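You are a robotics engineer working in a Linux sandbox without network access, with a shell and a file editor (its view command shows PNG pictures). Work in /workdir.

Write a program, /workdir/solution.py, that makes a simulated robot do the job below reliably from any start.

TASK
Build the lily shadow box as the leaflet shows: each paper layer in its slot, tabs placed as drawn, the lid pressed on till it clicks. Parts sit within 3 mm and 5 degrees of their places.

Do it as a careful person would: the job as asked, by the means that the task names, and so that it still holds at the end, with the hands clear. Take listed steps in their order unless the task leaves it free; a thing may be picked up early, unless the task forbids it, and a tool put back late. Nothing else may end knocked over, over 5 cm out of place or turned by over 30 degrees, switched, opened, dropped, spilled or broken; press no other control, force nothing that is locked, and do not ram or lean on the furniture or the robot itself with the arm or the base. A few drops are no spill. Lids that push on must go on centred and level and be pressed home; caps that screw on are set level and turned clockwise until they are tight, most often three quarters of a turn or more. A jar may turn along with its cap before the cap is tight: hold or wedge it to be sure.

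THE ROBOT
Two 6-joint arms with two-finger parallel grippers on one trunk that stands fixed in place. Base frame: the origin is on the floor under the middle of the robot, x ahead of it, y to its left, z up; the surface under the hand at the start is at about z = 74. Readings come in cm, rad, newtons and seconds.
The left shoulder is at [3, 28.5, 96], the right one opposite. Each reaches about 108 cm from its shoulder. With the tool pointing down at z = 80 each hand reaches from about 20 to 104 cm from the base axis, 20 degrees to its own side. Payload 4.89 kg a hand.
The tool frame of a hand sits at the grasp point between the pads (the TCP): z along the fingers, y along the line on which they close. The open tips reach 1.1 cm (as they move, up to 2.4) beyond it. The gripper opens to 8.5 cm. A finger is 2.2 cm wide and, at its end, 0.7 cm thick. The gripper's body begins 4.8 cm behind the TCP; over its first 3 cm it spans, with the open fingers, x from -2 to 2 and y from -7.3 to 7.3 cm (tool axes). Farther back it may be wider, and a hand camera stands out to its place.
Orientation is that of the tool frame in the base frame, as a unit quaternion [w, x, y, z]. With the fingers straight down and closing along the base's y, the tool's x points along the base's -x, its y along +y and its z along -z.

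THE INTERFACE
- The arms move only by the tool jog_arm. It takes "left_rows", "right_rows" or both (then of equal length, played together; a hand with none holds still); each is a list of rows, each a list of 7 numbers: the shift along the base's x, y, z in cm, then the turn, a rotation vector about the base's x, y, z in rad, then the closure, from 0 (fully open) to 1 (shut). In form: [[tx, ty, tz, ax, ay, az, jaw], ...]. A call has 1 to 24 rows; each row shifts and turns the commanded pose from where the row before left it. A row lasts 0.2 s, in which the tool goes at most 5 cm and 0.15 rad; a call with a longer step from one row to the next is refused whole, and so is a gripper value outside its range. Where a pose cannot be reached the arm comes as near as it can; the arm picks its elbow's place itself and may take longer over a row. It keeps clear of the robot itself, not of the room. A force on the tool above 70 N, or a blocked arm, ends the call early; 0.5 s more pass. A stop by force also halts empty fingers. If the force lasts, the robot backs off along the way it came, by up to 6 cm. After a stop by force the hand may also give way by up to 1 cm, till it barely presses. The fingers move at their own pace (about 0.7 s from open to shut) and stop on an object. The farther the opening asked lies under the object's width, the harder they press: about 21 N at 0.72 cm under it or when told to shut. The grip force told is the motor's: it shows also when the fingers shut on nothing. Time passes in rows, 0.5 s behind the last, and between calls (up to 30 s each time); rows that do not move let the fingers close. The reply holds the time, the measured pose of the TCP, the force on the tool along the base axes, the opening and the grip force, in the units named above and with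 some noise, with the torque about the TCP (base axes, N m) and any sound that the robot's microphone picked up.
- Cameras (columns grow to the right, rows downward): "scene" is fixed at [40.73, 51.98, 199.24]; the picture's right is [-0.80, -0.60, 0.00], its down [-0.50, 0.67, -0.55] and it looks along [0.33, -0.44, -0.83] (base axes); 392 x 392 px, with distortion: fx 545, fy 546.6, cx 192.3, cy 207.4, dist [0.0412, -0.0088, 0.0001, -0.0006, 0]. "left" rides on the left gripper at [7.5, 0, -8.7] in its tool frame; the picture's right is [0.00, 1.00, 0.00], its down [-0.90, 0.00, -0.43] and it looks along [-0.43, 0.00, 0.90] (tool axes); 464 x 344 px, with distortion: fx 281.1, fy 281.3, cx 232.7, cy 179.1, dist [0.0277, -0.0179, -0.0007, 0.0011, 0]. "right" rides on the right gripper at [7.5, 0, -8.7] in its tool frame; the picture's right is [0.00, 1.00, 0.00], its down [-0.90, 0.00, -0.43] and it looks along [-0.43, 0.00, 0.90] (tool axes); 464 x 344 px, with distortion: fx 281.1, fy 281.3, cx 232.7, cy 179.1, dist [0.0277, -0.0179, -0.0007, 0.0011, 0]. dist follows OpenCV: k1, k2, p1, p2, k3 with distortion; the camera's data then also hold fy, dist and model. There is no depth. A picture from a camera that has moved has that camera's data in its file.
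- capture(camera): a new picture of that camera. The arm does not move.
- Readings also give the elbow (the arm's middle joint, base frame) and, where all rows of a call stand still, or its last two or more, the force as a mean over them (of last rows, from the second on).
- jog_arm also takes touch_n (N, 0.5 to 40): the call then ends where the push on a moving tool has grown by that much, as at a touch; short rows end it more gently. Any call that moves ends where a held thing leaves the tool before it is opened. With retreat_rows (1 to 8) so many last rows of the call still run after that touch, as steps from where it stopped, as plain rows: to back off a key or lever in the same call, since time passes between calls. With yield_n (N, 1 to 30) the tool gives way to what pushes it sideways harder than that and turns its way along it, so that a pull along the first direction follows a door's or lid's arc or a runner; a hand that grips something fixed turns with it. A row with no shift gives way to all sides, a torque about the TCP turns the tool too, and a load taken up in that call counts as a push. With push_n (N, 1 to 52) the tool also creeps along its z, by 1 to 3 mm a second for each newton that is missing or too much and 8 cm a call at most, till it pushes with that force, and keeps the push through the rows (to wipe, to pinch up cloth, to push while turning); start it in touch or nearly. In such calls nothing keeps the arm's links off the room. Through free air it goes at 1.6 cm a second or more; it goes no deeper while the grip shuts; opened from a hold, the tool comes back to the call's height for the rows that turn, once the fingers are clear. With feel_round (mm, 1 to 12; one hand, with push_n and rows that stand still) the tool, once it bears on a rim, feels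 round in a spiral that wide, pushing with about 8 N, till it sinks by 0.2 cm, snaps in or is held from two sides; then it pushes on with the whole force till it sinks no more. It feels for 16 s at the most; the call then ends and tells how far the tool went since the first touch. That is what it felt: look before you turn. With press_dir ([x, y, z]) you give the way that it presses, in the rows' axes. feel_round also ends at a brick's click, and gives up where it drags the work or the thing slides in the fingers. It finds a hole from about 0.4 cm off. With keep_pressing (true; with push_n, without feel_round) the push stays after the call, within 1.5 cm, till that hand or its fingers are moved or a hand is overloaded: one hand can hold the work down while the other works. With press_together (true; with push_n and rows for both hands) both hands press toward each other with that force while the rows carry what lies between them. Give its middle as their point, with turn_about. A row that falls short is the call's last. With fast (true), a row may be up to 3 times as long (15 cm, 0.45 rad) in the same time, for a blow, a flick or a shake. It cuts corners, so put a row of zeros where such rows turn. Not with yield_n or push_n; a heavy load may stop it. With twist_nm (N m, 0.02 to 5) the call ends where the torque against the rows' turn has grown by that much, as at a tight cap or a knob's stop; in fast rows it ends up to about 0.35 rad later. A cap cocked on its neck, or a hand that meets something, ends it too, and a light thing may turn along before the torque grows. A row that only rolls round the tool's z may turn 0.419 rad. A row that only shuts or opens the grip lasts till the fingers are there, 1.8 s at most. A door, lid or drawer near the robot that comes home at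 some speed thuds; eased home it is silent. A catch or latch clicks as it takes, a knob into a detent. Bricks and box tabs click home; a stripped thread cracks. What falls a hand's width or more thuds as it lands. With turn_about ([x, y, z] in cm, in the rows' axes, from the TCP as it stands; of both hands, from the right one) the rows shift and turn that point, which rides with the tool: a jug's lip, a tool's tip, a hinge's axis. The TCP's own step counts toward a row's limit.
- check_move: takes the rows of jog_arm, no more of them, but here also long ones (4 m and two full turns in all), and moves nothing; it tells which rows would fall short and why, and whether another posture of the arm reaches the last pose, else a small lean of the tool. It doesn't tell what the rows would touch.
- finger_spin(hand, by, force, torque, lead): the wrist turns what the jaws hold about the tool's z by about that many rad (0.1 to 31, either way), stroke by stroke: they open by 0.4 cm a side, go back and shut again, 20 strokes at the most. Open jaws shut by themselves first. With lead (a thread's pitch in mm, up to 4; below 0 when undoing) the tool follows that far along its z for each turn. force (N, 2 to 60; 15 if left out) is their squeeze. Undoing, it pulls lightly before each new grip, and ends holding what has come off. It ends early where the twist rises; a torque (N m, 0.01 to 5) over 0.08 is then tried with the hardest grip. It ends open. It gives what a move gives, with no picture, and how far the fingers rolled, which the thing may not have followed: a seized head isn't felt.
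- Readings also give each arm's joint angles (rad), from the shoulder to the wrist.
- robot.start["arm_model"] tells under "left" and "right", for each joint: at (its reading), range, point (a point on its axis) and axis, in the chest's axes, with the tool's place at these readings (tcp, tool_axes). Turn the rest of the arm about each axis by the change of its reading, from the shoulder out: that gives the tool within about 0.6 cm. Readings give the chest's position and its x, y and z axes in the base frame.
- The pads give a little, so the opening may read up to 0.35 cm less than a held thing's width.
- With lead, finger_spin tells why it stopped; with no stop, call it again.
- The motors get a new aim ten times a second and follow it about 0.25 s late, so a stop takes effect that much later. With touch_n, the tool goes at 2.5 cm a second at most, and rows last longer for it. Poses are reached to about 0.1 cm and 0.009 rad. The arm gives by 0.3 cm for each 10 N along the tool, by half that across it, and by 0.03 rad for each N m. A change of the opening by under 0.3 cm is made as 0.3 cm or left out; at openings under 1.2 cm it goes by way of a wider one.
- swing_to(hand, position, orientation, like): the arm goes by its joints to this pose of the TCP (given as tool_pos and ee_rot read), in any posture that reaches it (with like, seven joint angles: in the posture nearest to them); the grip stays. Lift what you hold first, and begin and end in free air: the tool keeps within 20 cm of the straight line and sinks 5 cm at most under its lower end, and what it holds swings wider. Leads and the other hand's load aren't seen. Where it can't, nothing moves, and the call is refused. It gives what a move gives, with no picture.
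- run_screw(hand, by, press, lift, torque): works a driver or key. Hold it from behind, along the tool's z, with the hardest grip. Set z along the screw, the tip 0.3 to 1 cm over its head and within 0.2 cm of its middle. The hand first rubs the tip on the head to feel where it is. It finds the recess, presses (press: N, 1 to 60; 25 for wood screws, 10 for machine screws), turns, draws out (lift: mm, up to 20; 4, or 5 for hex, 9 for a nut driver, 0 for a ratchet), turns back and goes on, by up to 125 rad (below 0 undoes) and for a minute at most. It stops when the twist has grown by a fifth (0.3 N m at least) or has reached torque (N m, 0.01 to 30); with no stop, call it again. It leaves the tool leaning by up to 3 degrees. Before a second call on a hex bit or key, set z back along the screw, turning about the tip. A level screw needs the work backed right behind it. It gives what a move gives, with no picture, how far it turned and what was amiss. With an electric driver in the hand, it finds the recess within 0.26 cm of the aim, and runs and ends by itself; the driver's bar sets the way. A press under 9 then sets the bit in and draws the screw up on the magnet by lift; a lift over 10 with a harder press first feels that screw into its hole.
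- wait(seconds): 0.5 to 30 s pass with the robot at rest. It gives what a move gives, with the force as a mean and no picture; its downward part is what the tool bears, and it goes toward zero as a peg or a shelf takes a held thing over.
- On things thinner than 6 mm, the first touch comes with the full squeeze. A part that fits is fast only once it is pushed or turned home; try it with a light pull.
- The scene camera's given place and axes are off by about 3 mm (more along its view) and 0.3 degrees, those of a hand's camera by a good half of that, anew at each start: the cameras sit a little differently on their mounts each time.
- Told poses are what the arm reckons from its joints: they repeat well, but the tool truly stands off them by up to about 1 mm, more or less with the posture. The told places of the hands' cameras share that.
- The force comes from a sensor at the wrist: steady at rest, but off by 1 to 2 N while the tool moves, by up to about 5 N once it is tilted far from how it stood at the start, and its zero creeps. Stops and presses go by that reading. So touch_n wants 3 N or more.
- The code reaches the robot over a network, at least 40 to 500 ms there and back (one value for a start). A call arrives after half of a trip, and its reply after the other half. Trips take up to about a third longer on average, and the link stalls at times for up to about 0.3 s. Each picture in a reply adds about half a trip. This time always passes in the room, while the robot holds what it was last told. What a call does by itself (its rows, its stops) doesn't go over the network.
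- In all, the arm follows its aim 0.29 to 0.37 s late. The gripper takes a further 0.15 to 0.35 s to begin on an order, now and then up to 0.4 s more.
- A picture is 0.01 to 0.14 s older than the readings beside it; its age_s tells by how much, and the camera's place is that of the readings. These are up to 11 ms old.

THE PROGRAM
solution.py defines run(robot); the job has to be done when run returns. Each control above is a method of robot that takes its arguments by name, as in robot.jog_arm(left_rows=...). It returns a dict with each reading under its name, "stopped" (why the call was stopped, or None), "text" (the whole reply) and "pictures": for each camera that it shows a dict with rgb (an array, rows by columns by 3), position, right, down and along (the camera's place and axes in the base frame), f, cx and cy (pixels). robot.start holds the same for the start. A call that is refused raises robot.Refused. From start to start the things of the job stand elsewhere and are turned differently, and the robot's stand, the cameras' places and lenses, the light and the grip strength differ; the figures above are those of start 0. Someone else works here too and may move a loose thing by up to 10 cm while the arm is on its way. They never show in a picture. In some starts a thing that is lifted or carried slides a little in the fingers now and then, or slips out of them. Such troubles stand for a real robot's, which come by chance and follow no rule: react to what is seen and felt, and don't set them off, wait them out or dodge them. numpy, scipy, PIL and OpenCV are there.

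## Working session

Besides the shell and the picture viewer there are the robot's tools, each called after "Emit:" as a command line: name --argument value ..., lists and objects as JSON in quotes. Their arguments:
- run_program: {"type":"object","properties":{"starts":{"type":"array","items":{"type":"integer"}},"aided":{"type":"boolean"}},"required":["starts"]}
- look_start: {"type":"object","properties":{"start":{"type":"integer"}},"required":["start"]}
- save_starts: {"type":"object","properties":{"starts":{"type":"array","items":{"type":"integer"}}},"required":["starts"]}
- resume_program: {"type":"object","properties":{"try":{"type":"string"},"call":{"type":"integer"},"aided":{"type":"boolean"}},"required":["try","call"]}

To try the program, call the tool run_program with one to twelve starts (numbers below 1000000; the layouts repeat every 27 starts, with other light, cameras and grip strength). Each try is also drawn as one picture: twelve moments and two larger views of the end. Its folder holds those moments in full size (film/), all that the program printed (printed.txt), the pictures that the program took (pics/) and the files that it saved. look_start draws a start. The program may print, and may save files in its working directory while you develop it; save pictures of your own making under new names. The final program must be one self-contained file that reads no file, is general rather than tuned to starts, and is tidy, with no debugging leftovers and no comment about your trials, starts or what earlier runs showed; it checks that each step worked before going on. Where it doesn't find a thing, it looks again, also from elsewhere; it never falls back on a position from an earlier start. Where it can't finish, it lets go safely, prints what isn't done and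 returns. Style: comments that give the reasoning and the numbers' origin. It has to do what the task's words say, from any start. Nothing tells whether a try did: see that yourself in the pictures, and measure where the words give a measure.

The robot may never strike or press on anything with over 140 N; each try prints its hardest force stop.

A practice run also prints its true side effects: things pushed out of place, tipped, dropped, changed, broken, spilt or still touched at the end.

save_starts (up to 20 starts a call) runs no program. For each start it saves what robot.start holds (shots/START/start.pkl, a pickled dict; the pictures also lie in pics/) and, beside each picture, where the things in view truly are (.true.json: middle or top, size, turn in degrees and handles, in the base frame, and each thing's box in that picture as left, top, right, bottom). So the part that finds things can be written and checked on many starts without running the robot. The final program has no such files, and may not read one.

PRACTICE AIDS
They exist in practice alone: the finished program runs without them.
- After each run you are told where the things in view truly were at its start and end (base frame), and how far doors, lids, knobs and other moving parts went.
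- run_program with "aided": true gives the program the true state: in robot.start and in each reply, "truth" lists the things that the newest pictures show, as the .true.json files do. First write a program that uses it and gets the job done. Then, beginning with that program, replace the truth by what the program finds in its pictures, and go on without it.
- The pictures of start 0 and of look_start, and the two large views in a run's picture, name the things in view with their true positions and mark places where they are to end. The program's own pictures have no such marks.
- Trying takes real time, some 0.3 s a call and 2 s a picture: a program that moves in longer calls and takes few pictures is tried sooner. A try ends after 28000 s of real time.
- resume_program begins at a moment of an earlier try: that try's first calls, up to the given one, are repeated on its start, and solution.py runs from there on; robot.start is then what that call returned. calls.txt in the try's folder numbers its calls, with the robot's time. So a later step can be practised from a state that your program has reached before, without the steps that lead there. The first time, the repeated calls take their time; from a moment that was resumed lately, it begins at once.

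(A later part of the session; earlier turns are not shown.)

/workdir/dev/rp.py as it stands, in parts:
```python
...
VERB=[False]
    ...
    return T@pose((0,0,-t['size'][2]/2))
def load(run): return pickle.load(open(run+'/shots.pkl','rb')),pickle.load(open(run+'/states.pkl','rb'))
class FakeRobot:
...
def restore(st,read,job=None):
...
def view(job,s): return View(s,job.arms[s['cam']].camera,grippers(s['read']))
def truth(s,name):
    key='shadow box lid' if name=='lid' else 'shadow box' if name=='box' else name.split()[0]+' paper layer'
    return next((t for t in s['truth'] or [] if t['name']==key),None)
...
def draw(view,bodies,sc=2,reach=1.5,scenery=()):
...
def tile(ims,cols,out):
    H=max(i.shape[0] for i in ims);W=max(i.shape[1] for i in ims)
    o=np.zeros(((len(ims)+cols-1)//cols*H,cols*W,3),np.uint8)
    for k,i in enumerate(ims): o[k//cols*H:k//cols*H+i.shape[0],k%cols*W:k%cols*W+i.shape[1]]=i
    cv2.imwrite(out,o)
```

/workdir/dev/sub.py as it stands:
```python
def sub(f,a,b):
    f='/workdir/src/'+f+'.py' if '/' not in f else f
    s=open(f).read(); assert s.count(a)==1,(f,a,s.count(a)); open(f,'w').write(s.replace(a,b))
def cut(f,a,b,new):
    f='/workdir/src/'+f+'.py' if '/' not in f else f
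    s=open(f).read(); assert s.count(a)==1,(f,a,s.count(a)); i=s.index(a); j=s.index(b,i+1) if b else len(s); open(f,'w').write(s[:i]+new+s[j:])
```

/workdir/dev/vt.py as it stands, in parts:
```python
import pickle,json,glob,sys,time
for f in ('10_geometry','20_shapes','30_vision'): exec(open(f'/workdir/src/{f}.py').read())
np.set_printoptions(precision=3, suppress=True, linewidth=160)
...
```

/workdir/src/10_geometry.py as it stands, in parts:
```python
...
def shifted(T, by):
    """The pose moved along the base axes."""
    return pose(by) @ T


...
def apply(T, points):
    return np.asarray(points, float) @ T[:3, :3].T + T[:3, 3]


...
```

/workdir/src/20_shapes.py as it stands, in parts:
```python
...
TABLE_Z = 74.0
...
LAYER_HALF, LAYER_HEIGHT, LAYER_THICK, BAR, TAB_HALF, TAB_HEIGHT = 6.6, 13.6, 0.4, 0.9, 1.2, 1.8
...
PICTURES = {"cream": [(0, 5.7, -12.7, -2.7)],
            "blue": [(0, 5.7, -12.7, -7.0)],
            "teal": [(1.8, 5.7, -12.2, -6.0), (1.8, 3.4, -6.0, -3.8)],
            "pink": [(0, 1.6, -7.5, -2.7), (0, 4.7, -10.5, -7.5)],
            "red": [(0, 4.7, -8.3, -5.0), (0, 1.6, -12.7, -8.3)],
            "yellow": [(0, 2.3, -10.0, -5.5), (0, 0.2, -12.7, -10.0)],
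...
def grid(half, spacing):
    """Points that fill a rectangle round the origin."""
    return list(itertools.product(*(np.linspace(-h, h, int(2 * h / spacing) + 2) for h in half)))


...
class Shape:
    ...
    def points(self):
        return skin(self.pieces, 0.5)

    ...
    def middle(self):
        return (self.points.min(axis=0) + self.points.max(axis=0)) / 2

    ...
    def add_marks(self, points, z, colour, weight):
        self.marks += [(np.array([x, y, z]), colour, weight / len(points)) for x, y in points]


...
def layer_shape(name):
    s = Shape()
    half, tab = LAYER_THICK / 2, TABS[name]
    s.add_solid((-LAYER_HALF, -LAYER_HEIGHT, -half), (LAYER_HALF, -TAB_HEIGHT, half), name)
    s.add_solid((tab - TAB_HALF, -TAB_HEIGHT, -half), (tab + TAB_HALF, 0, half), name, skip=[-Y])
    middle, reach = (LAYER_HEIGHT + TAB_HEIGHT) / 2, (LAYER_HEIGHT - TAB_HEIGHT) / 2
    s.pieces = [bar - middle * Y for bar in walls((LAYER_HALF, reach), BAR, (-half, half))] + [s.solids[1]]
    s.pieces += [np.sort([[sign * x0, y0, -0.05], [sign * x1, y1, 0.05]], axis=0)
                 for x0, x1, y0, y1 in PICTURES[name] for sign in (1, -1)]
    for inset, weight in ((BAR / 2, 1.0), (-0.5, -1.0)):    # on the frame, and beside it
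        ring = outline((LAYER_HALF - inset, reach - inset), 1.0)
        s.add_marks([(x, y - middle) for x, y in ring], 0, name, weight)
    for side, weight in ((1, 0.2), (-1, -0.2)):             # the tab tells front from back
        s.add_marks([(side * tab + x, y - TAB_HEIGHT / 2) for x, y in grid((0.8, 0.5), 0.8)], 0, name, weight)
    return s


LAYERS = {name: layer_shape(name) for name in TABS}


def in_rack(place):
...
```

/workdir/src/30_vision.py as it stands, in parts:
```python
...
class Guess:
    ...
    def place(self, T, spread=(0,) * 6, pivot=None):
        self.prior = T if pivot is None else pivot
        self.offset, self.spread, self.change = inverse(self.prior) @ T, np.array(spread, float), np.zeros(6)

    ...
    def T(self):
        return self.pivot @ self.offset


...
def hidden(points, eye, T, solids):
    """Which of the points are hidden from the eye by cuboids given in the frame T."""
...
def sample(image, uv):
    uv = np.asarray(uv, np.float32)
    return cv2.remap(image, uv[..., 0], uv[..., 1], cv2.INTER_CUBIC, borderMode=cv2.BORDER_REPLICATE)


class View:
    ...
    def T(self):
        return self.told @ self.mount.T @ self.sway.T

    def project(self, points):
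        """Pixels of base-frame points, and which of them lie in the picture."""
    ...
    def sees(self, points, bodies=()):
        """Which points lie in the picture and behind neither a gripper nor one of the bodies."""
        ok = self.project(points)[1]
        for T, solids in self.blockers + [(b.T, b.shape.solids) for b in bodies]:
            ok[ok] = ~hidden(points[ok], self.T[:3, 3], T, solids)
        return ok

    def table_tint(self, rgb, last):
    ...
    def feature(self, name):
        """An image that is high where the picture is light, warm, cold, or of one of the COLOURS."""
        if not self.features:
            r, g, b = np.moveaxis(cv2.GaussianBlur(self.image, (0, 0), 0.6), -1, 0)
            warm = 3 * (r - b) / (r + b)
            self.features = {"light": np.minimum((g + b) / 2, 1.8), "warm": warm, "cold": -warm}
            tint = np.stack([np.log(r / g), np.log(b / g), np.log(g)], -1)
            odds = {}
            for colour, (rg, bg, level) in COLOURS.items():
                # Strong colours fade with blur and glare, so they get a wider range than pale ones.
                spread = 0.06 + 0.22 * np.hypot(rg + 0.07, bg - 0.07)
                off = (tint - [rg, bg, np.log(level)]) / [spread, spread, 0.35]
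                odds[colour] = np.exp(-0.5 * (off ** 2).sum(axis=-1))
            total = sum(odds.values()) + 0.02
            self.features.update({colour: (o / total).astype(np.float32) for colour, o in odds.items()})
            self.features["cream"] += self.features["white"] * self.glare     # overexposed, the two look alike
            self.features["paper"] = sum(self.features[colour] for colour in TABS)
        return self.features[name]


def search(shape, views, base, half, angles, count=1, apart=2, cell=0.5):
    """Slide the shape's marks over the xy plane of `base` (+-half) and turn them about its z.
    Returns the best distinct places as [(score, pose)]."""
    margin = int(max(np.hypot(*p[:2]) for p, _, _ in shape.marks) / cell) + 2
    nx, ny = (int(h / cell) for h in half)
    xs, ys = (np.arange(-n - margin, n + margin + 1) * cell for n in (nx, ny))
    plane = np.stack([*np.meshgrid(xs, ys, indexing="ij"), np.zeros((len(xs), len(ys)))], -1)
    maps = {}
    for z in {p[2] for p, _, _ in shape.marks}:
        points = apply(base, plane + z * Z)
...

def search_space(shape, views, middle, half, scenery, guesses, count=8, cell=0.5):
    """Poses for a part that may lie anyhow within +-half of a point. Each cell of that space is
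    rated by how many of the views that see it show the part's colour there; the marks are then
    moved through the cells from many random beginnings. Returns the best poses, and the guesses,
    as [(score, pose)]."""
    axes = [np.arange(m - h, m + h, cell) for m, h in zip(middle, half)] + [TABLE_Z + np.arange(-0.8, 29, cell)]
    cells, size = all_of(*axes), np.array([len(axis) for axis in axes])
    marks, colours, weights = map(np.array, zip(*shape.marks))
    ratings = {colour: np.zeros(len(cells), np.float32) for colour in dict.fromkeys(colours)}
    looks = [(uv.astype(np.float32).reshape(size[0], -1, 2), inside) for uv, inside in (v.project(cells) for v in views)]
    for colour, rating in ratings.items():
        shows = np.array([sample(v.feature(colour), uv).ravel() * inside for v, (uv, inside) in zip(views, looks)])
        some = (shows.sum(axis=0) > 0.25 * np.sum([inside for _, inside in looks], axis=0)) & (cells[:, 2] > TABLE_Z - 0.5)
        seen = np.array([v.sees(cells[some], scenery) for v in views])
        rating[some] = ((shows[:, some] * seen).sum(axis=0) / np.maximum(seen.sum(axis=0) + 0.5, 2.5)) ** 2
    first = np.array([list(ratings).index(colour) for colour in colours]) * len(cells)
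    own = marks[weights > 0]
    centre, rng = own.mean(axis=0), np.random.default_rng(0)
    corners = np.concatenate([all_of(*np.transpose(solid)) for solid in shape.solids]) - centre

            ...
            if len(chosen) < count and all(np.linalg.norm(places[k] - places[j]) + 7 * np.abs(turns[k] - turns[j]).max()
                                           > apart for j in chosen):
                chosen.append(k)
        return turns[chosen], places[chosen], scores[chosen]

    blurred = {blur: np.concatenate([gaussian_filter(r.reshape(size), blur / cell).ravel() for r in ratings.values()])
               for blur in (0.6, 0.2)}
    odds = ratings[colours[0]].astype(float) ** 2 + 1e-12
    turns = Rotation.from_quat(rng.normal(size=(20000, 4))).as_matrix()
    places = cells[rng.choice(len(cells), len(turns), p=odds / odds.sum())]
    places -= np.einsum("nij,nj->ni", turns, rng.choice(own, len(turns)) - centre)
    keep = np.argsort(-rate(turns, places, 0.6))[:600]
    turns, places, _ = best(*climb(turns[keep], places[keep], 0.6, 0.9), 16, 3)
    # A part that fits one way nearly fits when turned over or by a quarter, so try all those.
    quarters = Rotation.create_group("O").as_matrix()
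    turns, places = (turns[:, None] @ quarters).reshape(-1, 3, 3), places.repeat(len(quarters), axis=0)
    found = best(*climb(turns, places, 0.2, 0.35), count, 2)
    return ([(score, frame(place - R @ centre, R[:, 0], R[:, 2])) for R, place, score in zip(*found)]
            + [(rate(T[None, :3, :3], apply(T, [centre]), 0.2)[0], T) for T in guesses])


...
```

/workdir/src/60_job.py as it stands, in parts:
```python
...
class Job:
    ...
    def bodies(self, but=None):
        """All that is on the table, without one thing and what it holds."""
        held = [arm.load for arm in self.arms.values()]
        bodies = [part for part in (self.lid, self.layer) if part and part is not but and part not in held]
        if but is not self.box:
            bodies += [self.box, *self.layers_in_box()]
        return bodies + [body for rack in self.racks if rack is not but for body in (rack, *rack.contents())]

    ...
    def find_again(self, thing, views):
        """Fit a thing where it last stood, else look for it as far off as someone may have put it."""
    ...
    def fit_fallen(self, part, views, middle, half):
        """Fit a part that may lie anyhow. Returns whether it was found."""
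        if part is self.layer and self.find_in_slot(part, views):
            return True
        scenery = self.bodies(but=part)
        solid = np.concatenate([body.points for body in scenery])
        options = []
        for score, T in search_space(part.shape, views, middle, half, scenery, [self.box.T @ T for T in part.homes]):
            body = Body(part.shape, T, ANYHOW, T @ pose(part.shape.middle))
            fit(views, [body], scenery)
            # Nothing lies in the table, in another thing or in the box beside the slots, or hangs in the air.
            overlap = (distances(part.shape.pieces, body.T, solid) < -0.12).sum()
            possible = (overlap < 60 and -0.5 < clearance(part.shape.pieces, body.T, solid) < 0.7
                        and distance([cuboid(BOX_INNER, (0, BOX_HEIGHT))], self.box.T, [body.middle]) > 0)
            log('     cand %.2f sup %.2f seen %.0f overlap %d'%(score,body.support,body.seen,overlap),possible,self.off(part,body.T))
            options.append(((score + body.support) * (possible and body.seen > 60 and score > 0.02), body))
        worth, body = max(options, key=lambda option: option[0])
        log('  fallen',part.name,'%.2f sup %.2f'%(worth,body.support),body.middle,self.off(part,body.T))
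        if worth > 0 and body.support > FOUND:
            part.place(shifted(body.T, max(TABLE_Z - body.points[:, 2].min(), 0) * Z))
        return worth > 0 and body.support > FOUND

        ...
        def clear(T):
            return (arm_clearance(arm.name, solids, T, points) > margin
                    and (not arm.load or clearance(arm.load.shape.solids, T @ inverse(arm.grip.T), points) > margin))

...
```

```bash
cd /workdir; cat > dev/pics.py <<'E'
# pics.py out scale cols run:call,call ...
import sys,pickle,cv2,numpy as np
out,sc,cols=sys.argv[1],float(sys.argv[2]),int(sys.argv[3]); ims=[]
for a in sys.argv[4:]:
    run,calls=a.split(':'); S=pickle.load(open('/workdir/runs/'+run+'/shots.pkl','rb'))
    for c in calls.split(','):
        s=min(S,key=lambda s:abs(s['call']-int(c)))
        i=cv2.resize(np.ascontiguousarray(s['rgb'][...,::-1]),None,fx=sc,fy=sc,interpolation=cv2.INTER_CUBIC if sc>=1 else cv2.INTER_AREA); cv2.putText(i,f"{run} {s['call']} {s['cam']} {s['tag']}",(2,12),0,0.4,(0,0,255),1); ims.append(i)
H,W=ims[0].shape[:2]; o=np.zeros(((len(ims)+cols-1)//cols*H,cols*W,3),np.uint8)
for k,i in enumerate(ims): o[k//cols*H:k//cols*H+H,k%cols*W:k%cols*W+W]=i
cv2.imwrite(out,o)
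E
python3 dev/pics.py view/a.png 1 4 018_start10:389,391,393,395 018_start4:294,296,298,300 018_start9:229,233,235,240; sed -n '/^171/,/^190/p' runs/018_start10/log.txt | cut -c1-170 | head -20;  sed -n '/^109/,/^127/p' runs/018_start9/log.txt | cut -c1-170 | head
```

```text
171   hand over [ 78.5   0.  101. ] lean 0.67 0.97 to 0.4 2.0 False
179   sight cream 0 0.82 [] [-0.04 -0.03  0.03  0.01 -0.    0.  ] ERR [-0.12  0.04 -0.03] tilt 76/76
182   sight cream 0 0.48 [] [ 0.02 -0.08  0.11 -0.01 -0.04  0.  ] ERR [-0.23  0.05  0.13] tilt 78/76
182   sight cream 0.12 0.31 [] [-0.24 -0.29 -0.15  0.01  0.04 -0.02] ERR [ 0.34  0.55 -0.54] tilt 68/76
182   sight cream -0.12 0.48 [] [ 0.03 -0.1   0.11 -0.    0.07  0.  ] ERR [-0.23  0.06  0.14] tilt 78/76
182   sight cream 0.25 0.22 [] [-0.38  0.39 -0.58  0.02  0.15  0.12] ERR [ 1.9   0.51 -0.74] tilt 63/76
182   sight cream -0.25 0.32 [] [ 0.06  0.17  0.68  0.04 -0.05 -0.05] ERR [-1.24 -0.9   0.68] tilt 88/76
182   sight cream 0.4 0.24 [] [-1.01  0.65  0.71  0.04 -0.09  0.12] ERR [ 1.28  1.09 -1.7 ] tilt 67/76
182   sight cream -0.4 0.36 [] [-0.24  0.01 -0.03 -0.    0.04  0.03] ERR [-1.46 -0.79  1.86] tilt 94/76
186   set down cream [ 89.95 -22.92  76.43]
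201       TRUTH cream paper layer [78.6, 0.0, 101.0] -> [86.6, -16.1, 74.2] -120.0 90
211   find shadow box [73.22  1.9   1.57] moved 0.03 sup 0.91 seen 2483 err [ 0.02 -0.2  -0.01]
211   find rack left [89.2  20.14 -1.7 ] moved 0.03 sup 0.80 seen 529 err [ 0.4  -0.26 -0.17]
211   find rack right [ 82.67 -39.89  -2.21] moved 0.04 sup 0.94 seen 569 err [ 0.07 -0.59  0.32]
211   in slot? cream 15 0.03 ERR [-10.23  18.     7.57] tilt 0/90
211      cand 0.30 sup 0.85 seen 690 overlap 0 True ERR [-1.68  0.68  0.29] tilt 89/90
211      cand 0.29 sup 0.96 seen 799 overlap 0 True ERR [-0.13 -0.2   0.29] tilt 91/90
211      cand 0.28 sup 0.50 seen 429 overlap 0 True ERR [-0.52  0.15  1.42] tilt 80/90
211      cand 0.26 sup 0.50 seen 424 overlap 0 True ERR [-0.52  0.17  1.39] tilt 81/90
211      cand 0.25 sup 0.54 seen 416 overlap 0 False ERR [-0.79 -0.01  0.43] tilt 90/90
109   hand over [ 78.5   0.  101. ] lean 0.67 0.97 to 0.4 2.0 False
117   sight cream 0 0.94 [] [ 0.06 -0.1  -0.02 -0.    0.    0.01] ERR [-0.05  0.04  0.1 ] tilt 76/76
120   sight cream 0 0.42 [] [-0.36  0.33  0.52  0.06  0.05  0.04] ERR [ 0.09  0.34 -0.31] tilt 75/76
120   sight cream 0.12 0.39 [] [-0.9   0.51  1.24  0.14 -0.01  0.08] ERR [ 0.26  0.95 -0.78] tilt 74/76
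120   sight cream -0.12 0.45 [] [ 0.26  0.18  0.3  -0.   -0.07 -0.02] ERR [-0.57 -0.6   0.61] tilt 84/76
120   sight cream 0.25 0.30 [] [-0.1  -0.   -0.17 -0.09 -0.16  0.07] ERR [ 0.59  0.33 -0.37] tilt 74/76
120   sight cream -0.25 0.57 [] [ 0.27  0.33  0.8   0.02 -0.1   0.01] ERR [-0.78 -0.92  1.16] tilt 92/76
120   sight cream 0.4 0.26 [] [ 0.07 -0.33 -1.35 -0.01  0.1   0.11] ERR [ 2.84  0.49 -0.04] tilt 58/76
120   sight cream -0.4 0.36 [] [-0.2   0.37  0.38  0.01 -0.1  -0.06] ERR [-1.99 -1.74  1.8 ] tilt 98/76
123   HAND OVER FAILED 2.81
```

View /workdir/view/a.png

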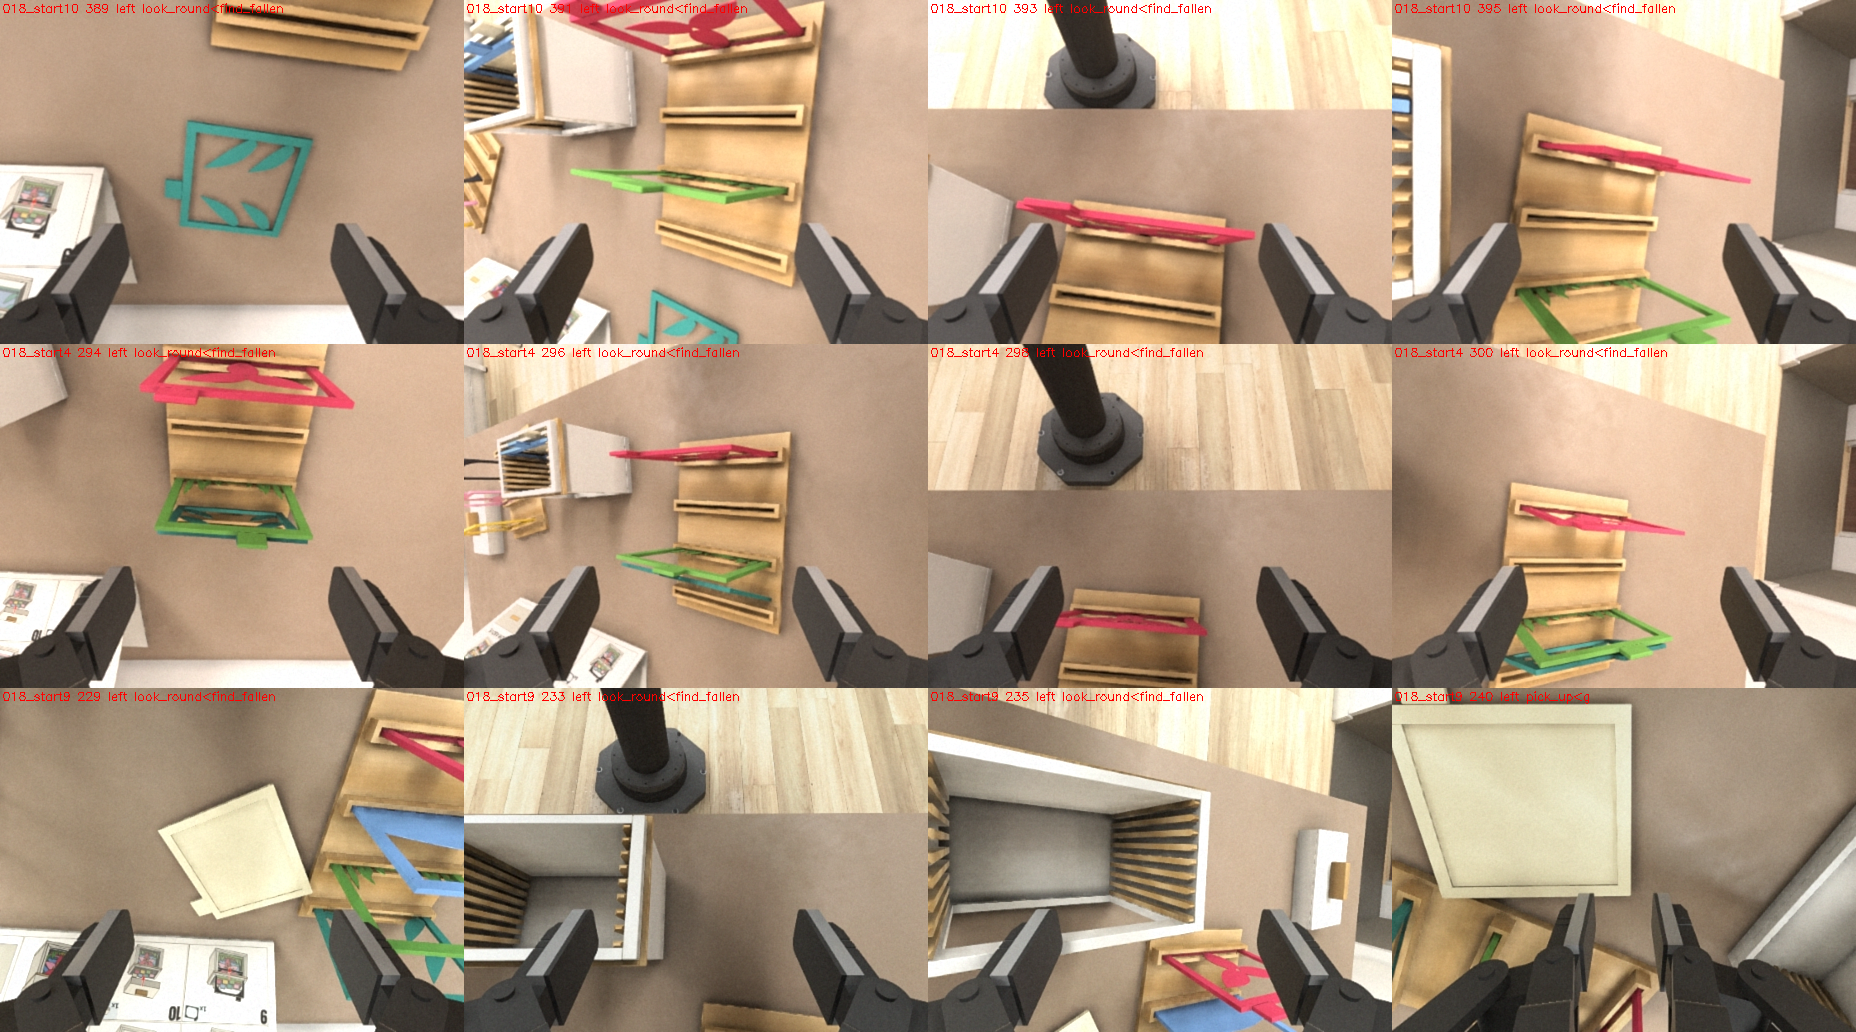

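```bash
cd /workdir; cat > dev/t34.py <<'E'
# offline finder test on recorded find_fallen calls
exec(open('/workdir/dev/rp.py').read())
if os.environ.get('PATCH'): exec(open(os.environ['PATCH']).read())
def cases(run,most=2):
    S,ST=load(run); seen={}
    for i,(n,st) in enumerate(ST):
        if n!='find_fallen': continue
        k=st['shots']
        if len(S)<k+8: continue
        name=st['layer'][0].split()[0] if st['layer'] else 'lid'
        t=next((truth(s,name) for s in S[k:k+8][::-1] if truth(s,name)),None)
        if not t: continue
        key=(name,*np.round(np.array(t['centre'])/2)); seen[key]=seen.get(key,0)+1
        if seen[key]>most: continue
        nx=ST[i+1][1] if i+1<len(ST) else st
        yield name,st,nx,S[k:k+8],t
def evaluate(run):
    out=[]
    for name,st,nx,shots,t in cases(run,1):
        st=dict(st); st['layer']=st['layer'] and (name,st['layer'][1])
        job=restore(st,shots[0]['read']); part=job.layer if name!='lid' else job.lid
        V=[view(job,s) for s in shots]
        for thing in (job.box,*job.racks): job.find_again(thing,V[:4])
        T0=part.T; row='%s %3d %-6s tilt %3d'%(run[5:],st['call'],name,t['tilt'])
        for n in (4,8):
            part.place(shifted(T0,(TABLE_Z+3-apply(T0,part.shape.middle)[2])*Z)); t0=time.time(); LAST.clear()
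            ok=job.fit_fallen(part,V[:n],part.middle[:2],(26,26))
            e=np.linalg.norm(part.middle-t['centre']); tilt=np.degrees(np.arccos(np.clip(part.T[2,2 if name=='lid' else 1],-1,1)))
            good=ok and e<0.55 and abs(tilt-t['tilt'])<5
            row+=' | %-5s e %.1f tilt %3d %s %.1fs'%('ok' if good else 'WRONG' if ok else 'miss',e,tilt,LAST.get('f',''),time.time()-t0)
        print(row,flush=True)
LAST={}
def log(*a):
    if VERB[0]: print(*a)
    if a[0]=='  fallen': LAST['f']=a[2]
if sys.argv[0].endswith('t34.py'):
    for run in sys.argv[1:]: evaluate(run)
E
cat > dev/ft.sh <<'E'
cd /workdir; export OMP_NUM_THREADS=1 OPENBLAS_NUM_THREADS=1; ls -d "$@" | xargs -P2 -n1 python3 dev/t34.py 2>&1 | sort > /tmp/ft.txt
echo "cases $(wc -l < /tmp/ft.txt)  overview ok $(cut -d'|' -f2 /tmp/ft.txt | grep -c ok)  all ok $(cut -d'|' -f3 /tmp/ft.txt | grep -c ok)"; grep -vE '\| ok.*\| ok' /tmp/ft.txt
E
time sh dev/ft.sh runs/017_start{2,25} runs/018_start{1,4,5,6,8,9,10}
```

```text
cases 28  overview ok 23  all ok 24
018_start10 143 cream  tilt  90 | WRONG e 1.7 tilt  90 1.19 sup 0.91 2.6s | ok    e 0.2 tilt  89 1.44 sup 0.96 5.8s
018_start4 226 teal   tilt  21 | miss  e 5.3 tilt   0 0.42 sup 0.33 1.6s | miss  e 5.3 tilt   0 0.43 sup 0.34 2.6s
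018_start5  81 cream  tilt   7 | miss  e 5.3 tilt   0 0.85 sup 0.45 2.3s | miss  e 5.3 tilt   0 0.90 sup 0.48 5.3s
018_start6 213 red    tilt 138 | WRONG e 1.1 tilt 103 1.10 sup 0.77 1.7s | ok    e 0.1 tilt 138 1.19 sup 0.89 2.7s
018_start8 200 teal   tilt  21 | ok    e 0.2 tilt  20 1.05 sup 0.95 1.4s | miss  e 5.5 tilt   0 0.47 sup 0.35 2.4s
018_start8 300 teal   tilt  79 | WRONG e 4.1 tilt   0  0.1s | WRONG e 2.1 tilt  12 0.81 sup 0.59 2.6s
real	1m55.979s
user	3m15.208s
sys	0m6.363s
```

```bash
cd /workdir; python3 - <<'E'
exec(open('dev/sub.py').read())
# --- shapes: picture marks
sub('20_shapes',"""grid((0.8, 0.5), 0.8)], 0, name, weight)
""","""grid((0.8, 0.5), 0.8)], 0, name, weight)
    window = np.subtract(grid((LAYER_HALF - 1.6, reach - 1.6), 1.6), (0, middle))
    outside = np.min([np.max([x0 - abs(window[:, 0]), abs(window[:, 0]) - x1, y0 - window[:, 1], window[:, 1] - y1], axis=0)
                      for x0, x1, y0, y1 in PICTURES[name]], axis=0)
    s.add_marks(window[outside < 0], 0, name, 0.3)          # the picture tells up from down
    s.add_marks(window[outside > 0.3], 0, name, -0.3)
""")
# --- vision
sub('30_vision',"""        for T, solids in self.blockers + [(b.T, b.shape.solids) for b in bodies]:
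            ok[ok] = ~hidden(points[ok], self.T[:3, 3], T, solids)
        return ok
""","""        eye = self.T[:3, 3]
        for T, solids in self.blockers:
            ok[ok] = ~hidden(points[ok], eye, T, solids)
        for body in bodies:
            behind = np.flatnonzero(ok)[hidden(points[ok], eye, body.T, body.shape.solids)]
            if len(behind):
                ok[behind] = ~hidden(points[behind], eye, body.T, body.shape.pieces)
        return ok
""")
sub('30_vision',"""            self.features["cream"] += self.features["white"] * self.glare     # overexposed, the two look alike
""","""            self.features["glare"] = self.features["white"] * self.glare
            self.features["cream"] += self.features["glare"]      # overexposed, cream looks white
""")
sub('30_vision',"""        return self.features[name]
""","""        return self.features[name]

    def shows(self, colour, whites=()):
        \"\"\"An image that is 1 where the colour is the likeliest one. Glare on the white bodies isn't cream.\"\"\"
        image = self.feature(colour)
        if colour == "cream":
            known = np.zeros_like(image)
            for body in whites:
                cv2.fillConvexPoly(known, cv2.convexHull(self.project(body.points)[0].astype(np.int32)), 1)
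            image = image - self.feature("glare") * cv2.dilate(known, np.ones((5, 5)))
        return np.clip(3 * image - 0.9, 0, 1)
""")
sub('30_vision',"def search_space(shape, views, middle, half, scenery, guesses, count=8, cell=0.5):","def search_space(shape, views, middle, half, scenery, whites, guesses, count=8, cell=0.5):")
sub('30_vision',"sample(v.feature(colour), uv).ravel() * inside","sample(v.shows(colour, whites), uv).ravel() * inside")
sub('30_vision',"""    turns = Rotation.from_quat(rng.normal(size=(20000, 4))).as_matrix()
""","""    # A fallen part mostly stands about as it was held (the first guess), or lies on a face.
    quarters, many = Rotation.create_group("O").as_matrix(), 7000
    turns = np.concatenate([Rotation.from_quat(rng.normal(size=(many, 4))).as_matrix(),
                            Rotation.from_rotvec(rng.normal(0, 0.3, (many, 3))).as_matrix() @ guesses[0][:3, :3],
                            Rotation.from_rotvec(rng.uniform(0, 7, (many, 1)) * Z).as_matrix() @ rng.choice(quarters, many)])
""")
sub('30_vision',"""    quarters = Rotation.create_group("O").as_matrix()
    turns, places = (turns""","""    turns, places = (turns""")
sub('60_job',"""        for score, T in search_space(part.shape, views, middle, half, scenery, [self.box.T @ T for T in part.homes]):
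""","""        whites = [body for body in (self.box, self.lid) if body is not part]
        guesses = [part.T, *(self.box.T @ T for T in part.homes)]
        for score, T in search_space(part.shape, views, middle, half, scenery, whites, guesses):
""")
E
time sh dev/ft.sh runs/017_start{2,25} runs/018_start{1,4,5,6,8,9,10}
```

```text
cases 28  overview ok 26  all ok 26
018_start5  81 cream  tilt   7 | WRONG e 1.8 tilt  95 1.09 sup 0.64 1.7s | miss  e 5.3 tilt   0 1.04 sup 0.53 3.6s
018_start8 300 teal   tilt  79 | WRONG e 4.1 tilt   0  0.0s | miss  e 8.4 tilt   0 0.00 sup 0.78 3.0s
real	1m44.772s
user	2m58.676s
sys	0m8.446s
```

```bash
cd /workdir; cat > dev/t35.py <<'E'
exec(open('/workdir/dev/t34.py').read())
run,call=sys.argv[1],int(sys.argv[2]); n=int(sys.argv[3]) if len(sys.argv)>3 else 8
name,st,nx,shots,t=next(c for c in cases(run,99) if c[1]['call']==call)
st=dict(st); st['layer']=st['layer'] and (name,st['layer'][1])
job=restore(st,shots[0]['read']); part=job.layer if name!='lid' else job.lid
V=[view(job,s) for s in shots]
for thing in (job.box,*job.racks): job.find_again(thing,V[:4])
print(t['centre'],t['yaw'],t['tilt']); VERB[0]=True
Job.off=lambda s,p,T:'%s tilt %.0f'%(apply(T,p.shape.middle)-t['centre'],np.degrees(np.arccos(T[2,2 if name=='lid' else 1])))
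part.place(shifted(part.T,(TABLE_Z+3-part.middle[2])*Z))
ok=job.fit_fallen(part,V[:n],part.middle[:2],(26,26))
col=name if name!='lid' else 'white'
ims=[draw(v,[part],1,scenery=job.bodies(but=part)) for v in V]+[cv2.cvtColor((v.shows(col,[b for b in (job.box,job.lid) if b is not part])*255).astype(np.uint8),cv2.COLOR_GRAY2BGR) for v in V]
tile([cv2.resize(i,None,fx=.85,fy=.85,interpolation=cv2.INTER_AREA) for i in ims],4,'view/a.png')
E
python3 dev/t35.py runs/018_start5 81
```

```text
[70.2, -34.6, 82.3] -93.0 7
  in slot? cream 15 0.03 [ 6.19 36.49 -0.49] tilt 0
     cand 0.51 sup 0.26 seen 268 overlap 0 True [-14.57 -13.6   -1.51] tilt 26
     cand 0.51 sup 0.26 seen 325 overlap 0 False [-15.94 -14.79  -4.29] tilt 87
     cand 0.51 sup 0.28 seen 335 overlap 0 True [-16.98 -16.15  -5.07] tilt 112
     cand 0.50 sup 0.16 seen 157 overlap 0 True [-15.03 -12.66  -1.55] tilt 100
     cand 0.50 sup 0.49 seen 609 overlap 0 True [-17.99 -16.38  -4.44] tilt 54
     cand 0.48 sup 0.38 seen 407 overlap 0 False [-18.11 -17.25  -4.96] tilt 87
     cand 0.48 sup 0.24 seen 237 overlap 0 True [-18.67 -17.3   -3.41] tilt 71
     cand 0.48 sup 0.22 seen 250 overlap 0 False [-18.38 -17.75  -4.81] tilt 80
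     cand 0.30 sup 0.48 seen 617 overlap 14 False [-0.17 -0.42 -2.8 ] tilt 7
     cand 0.00 sup 0.81 seen 742 overlap 50 True [-1.31 36.79  0.4 ] tilt 2
  fallen cream 0.99 sup 0.49 [ 52.21 -50.98  77.86] [-17.99 -16.38  -4.44] tilt 54
```

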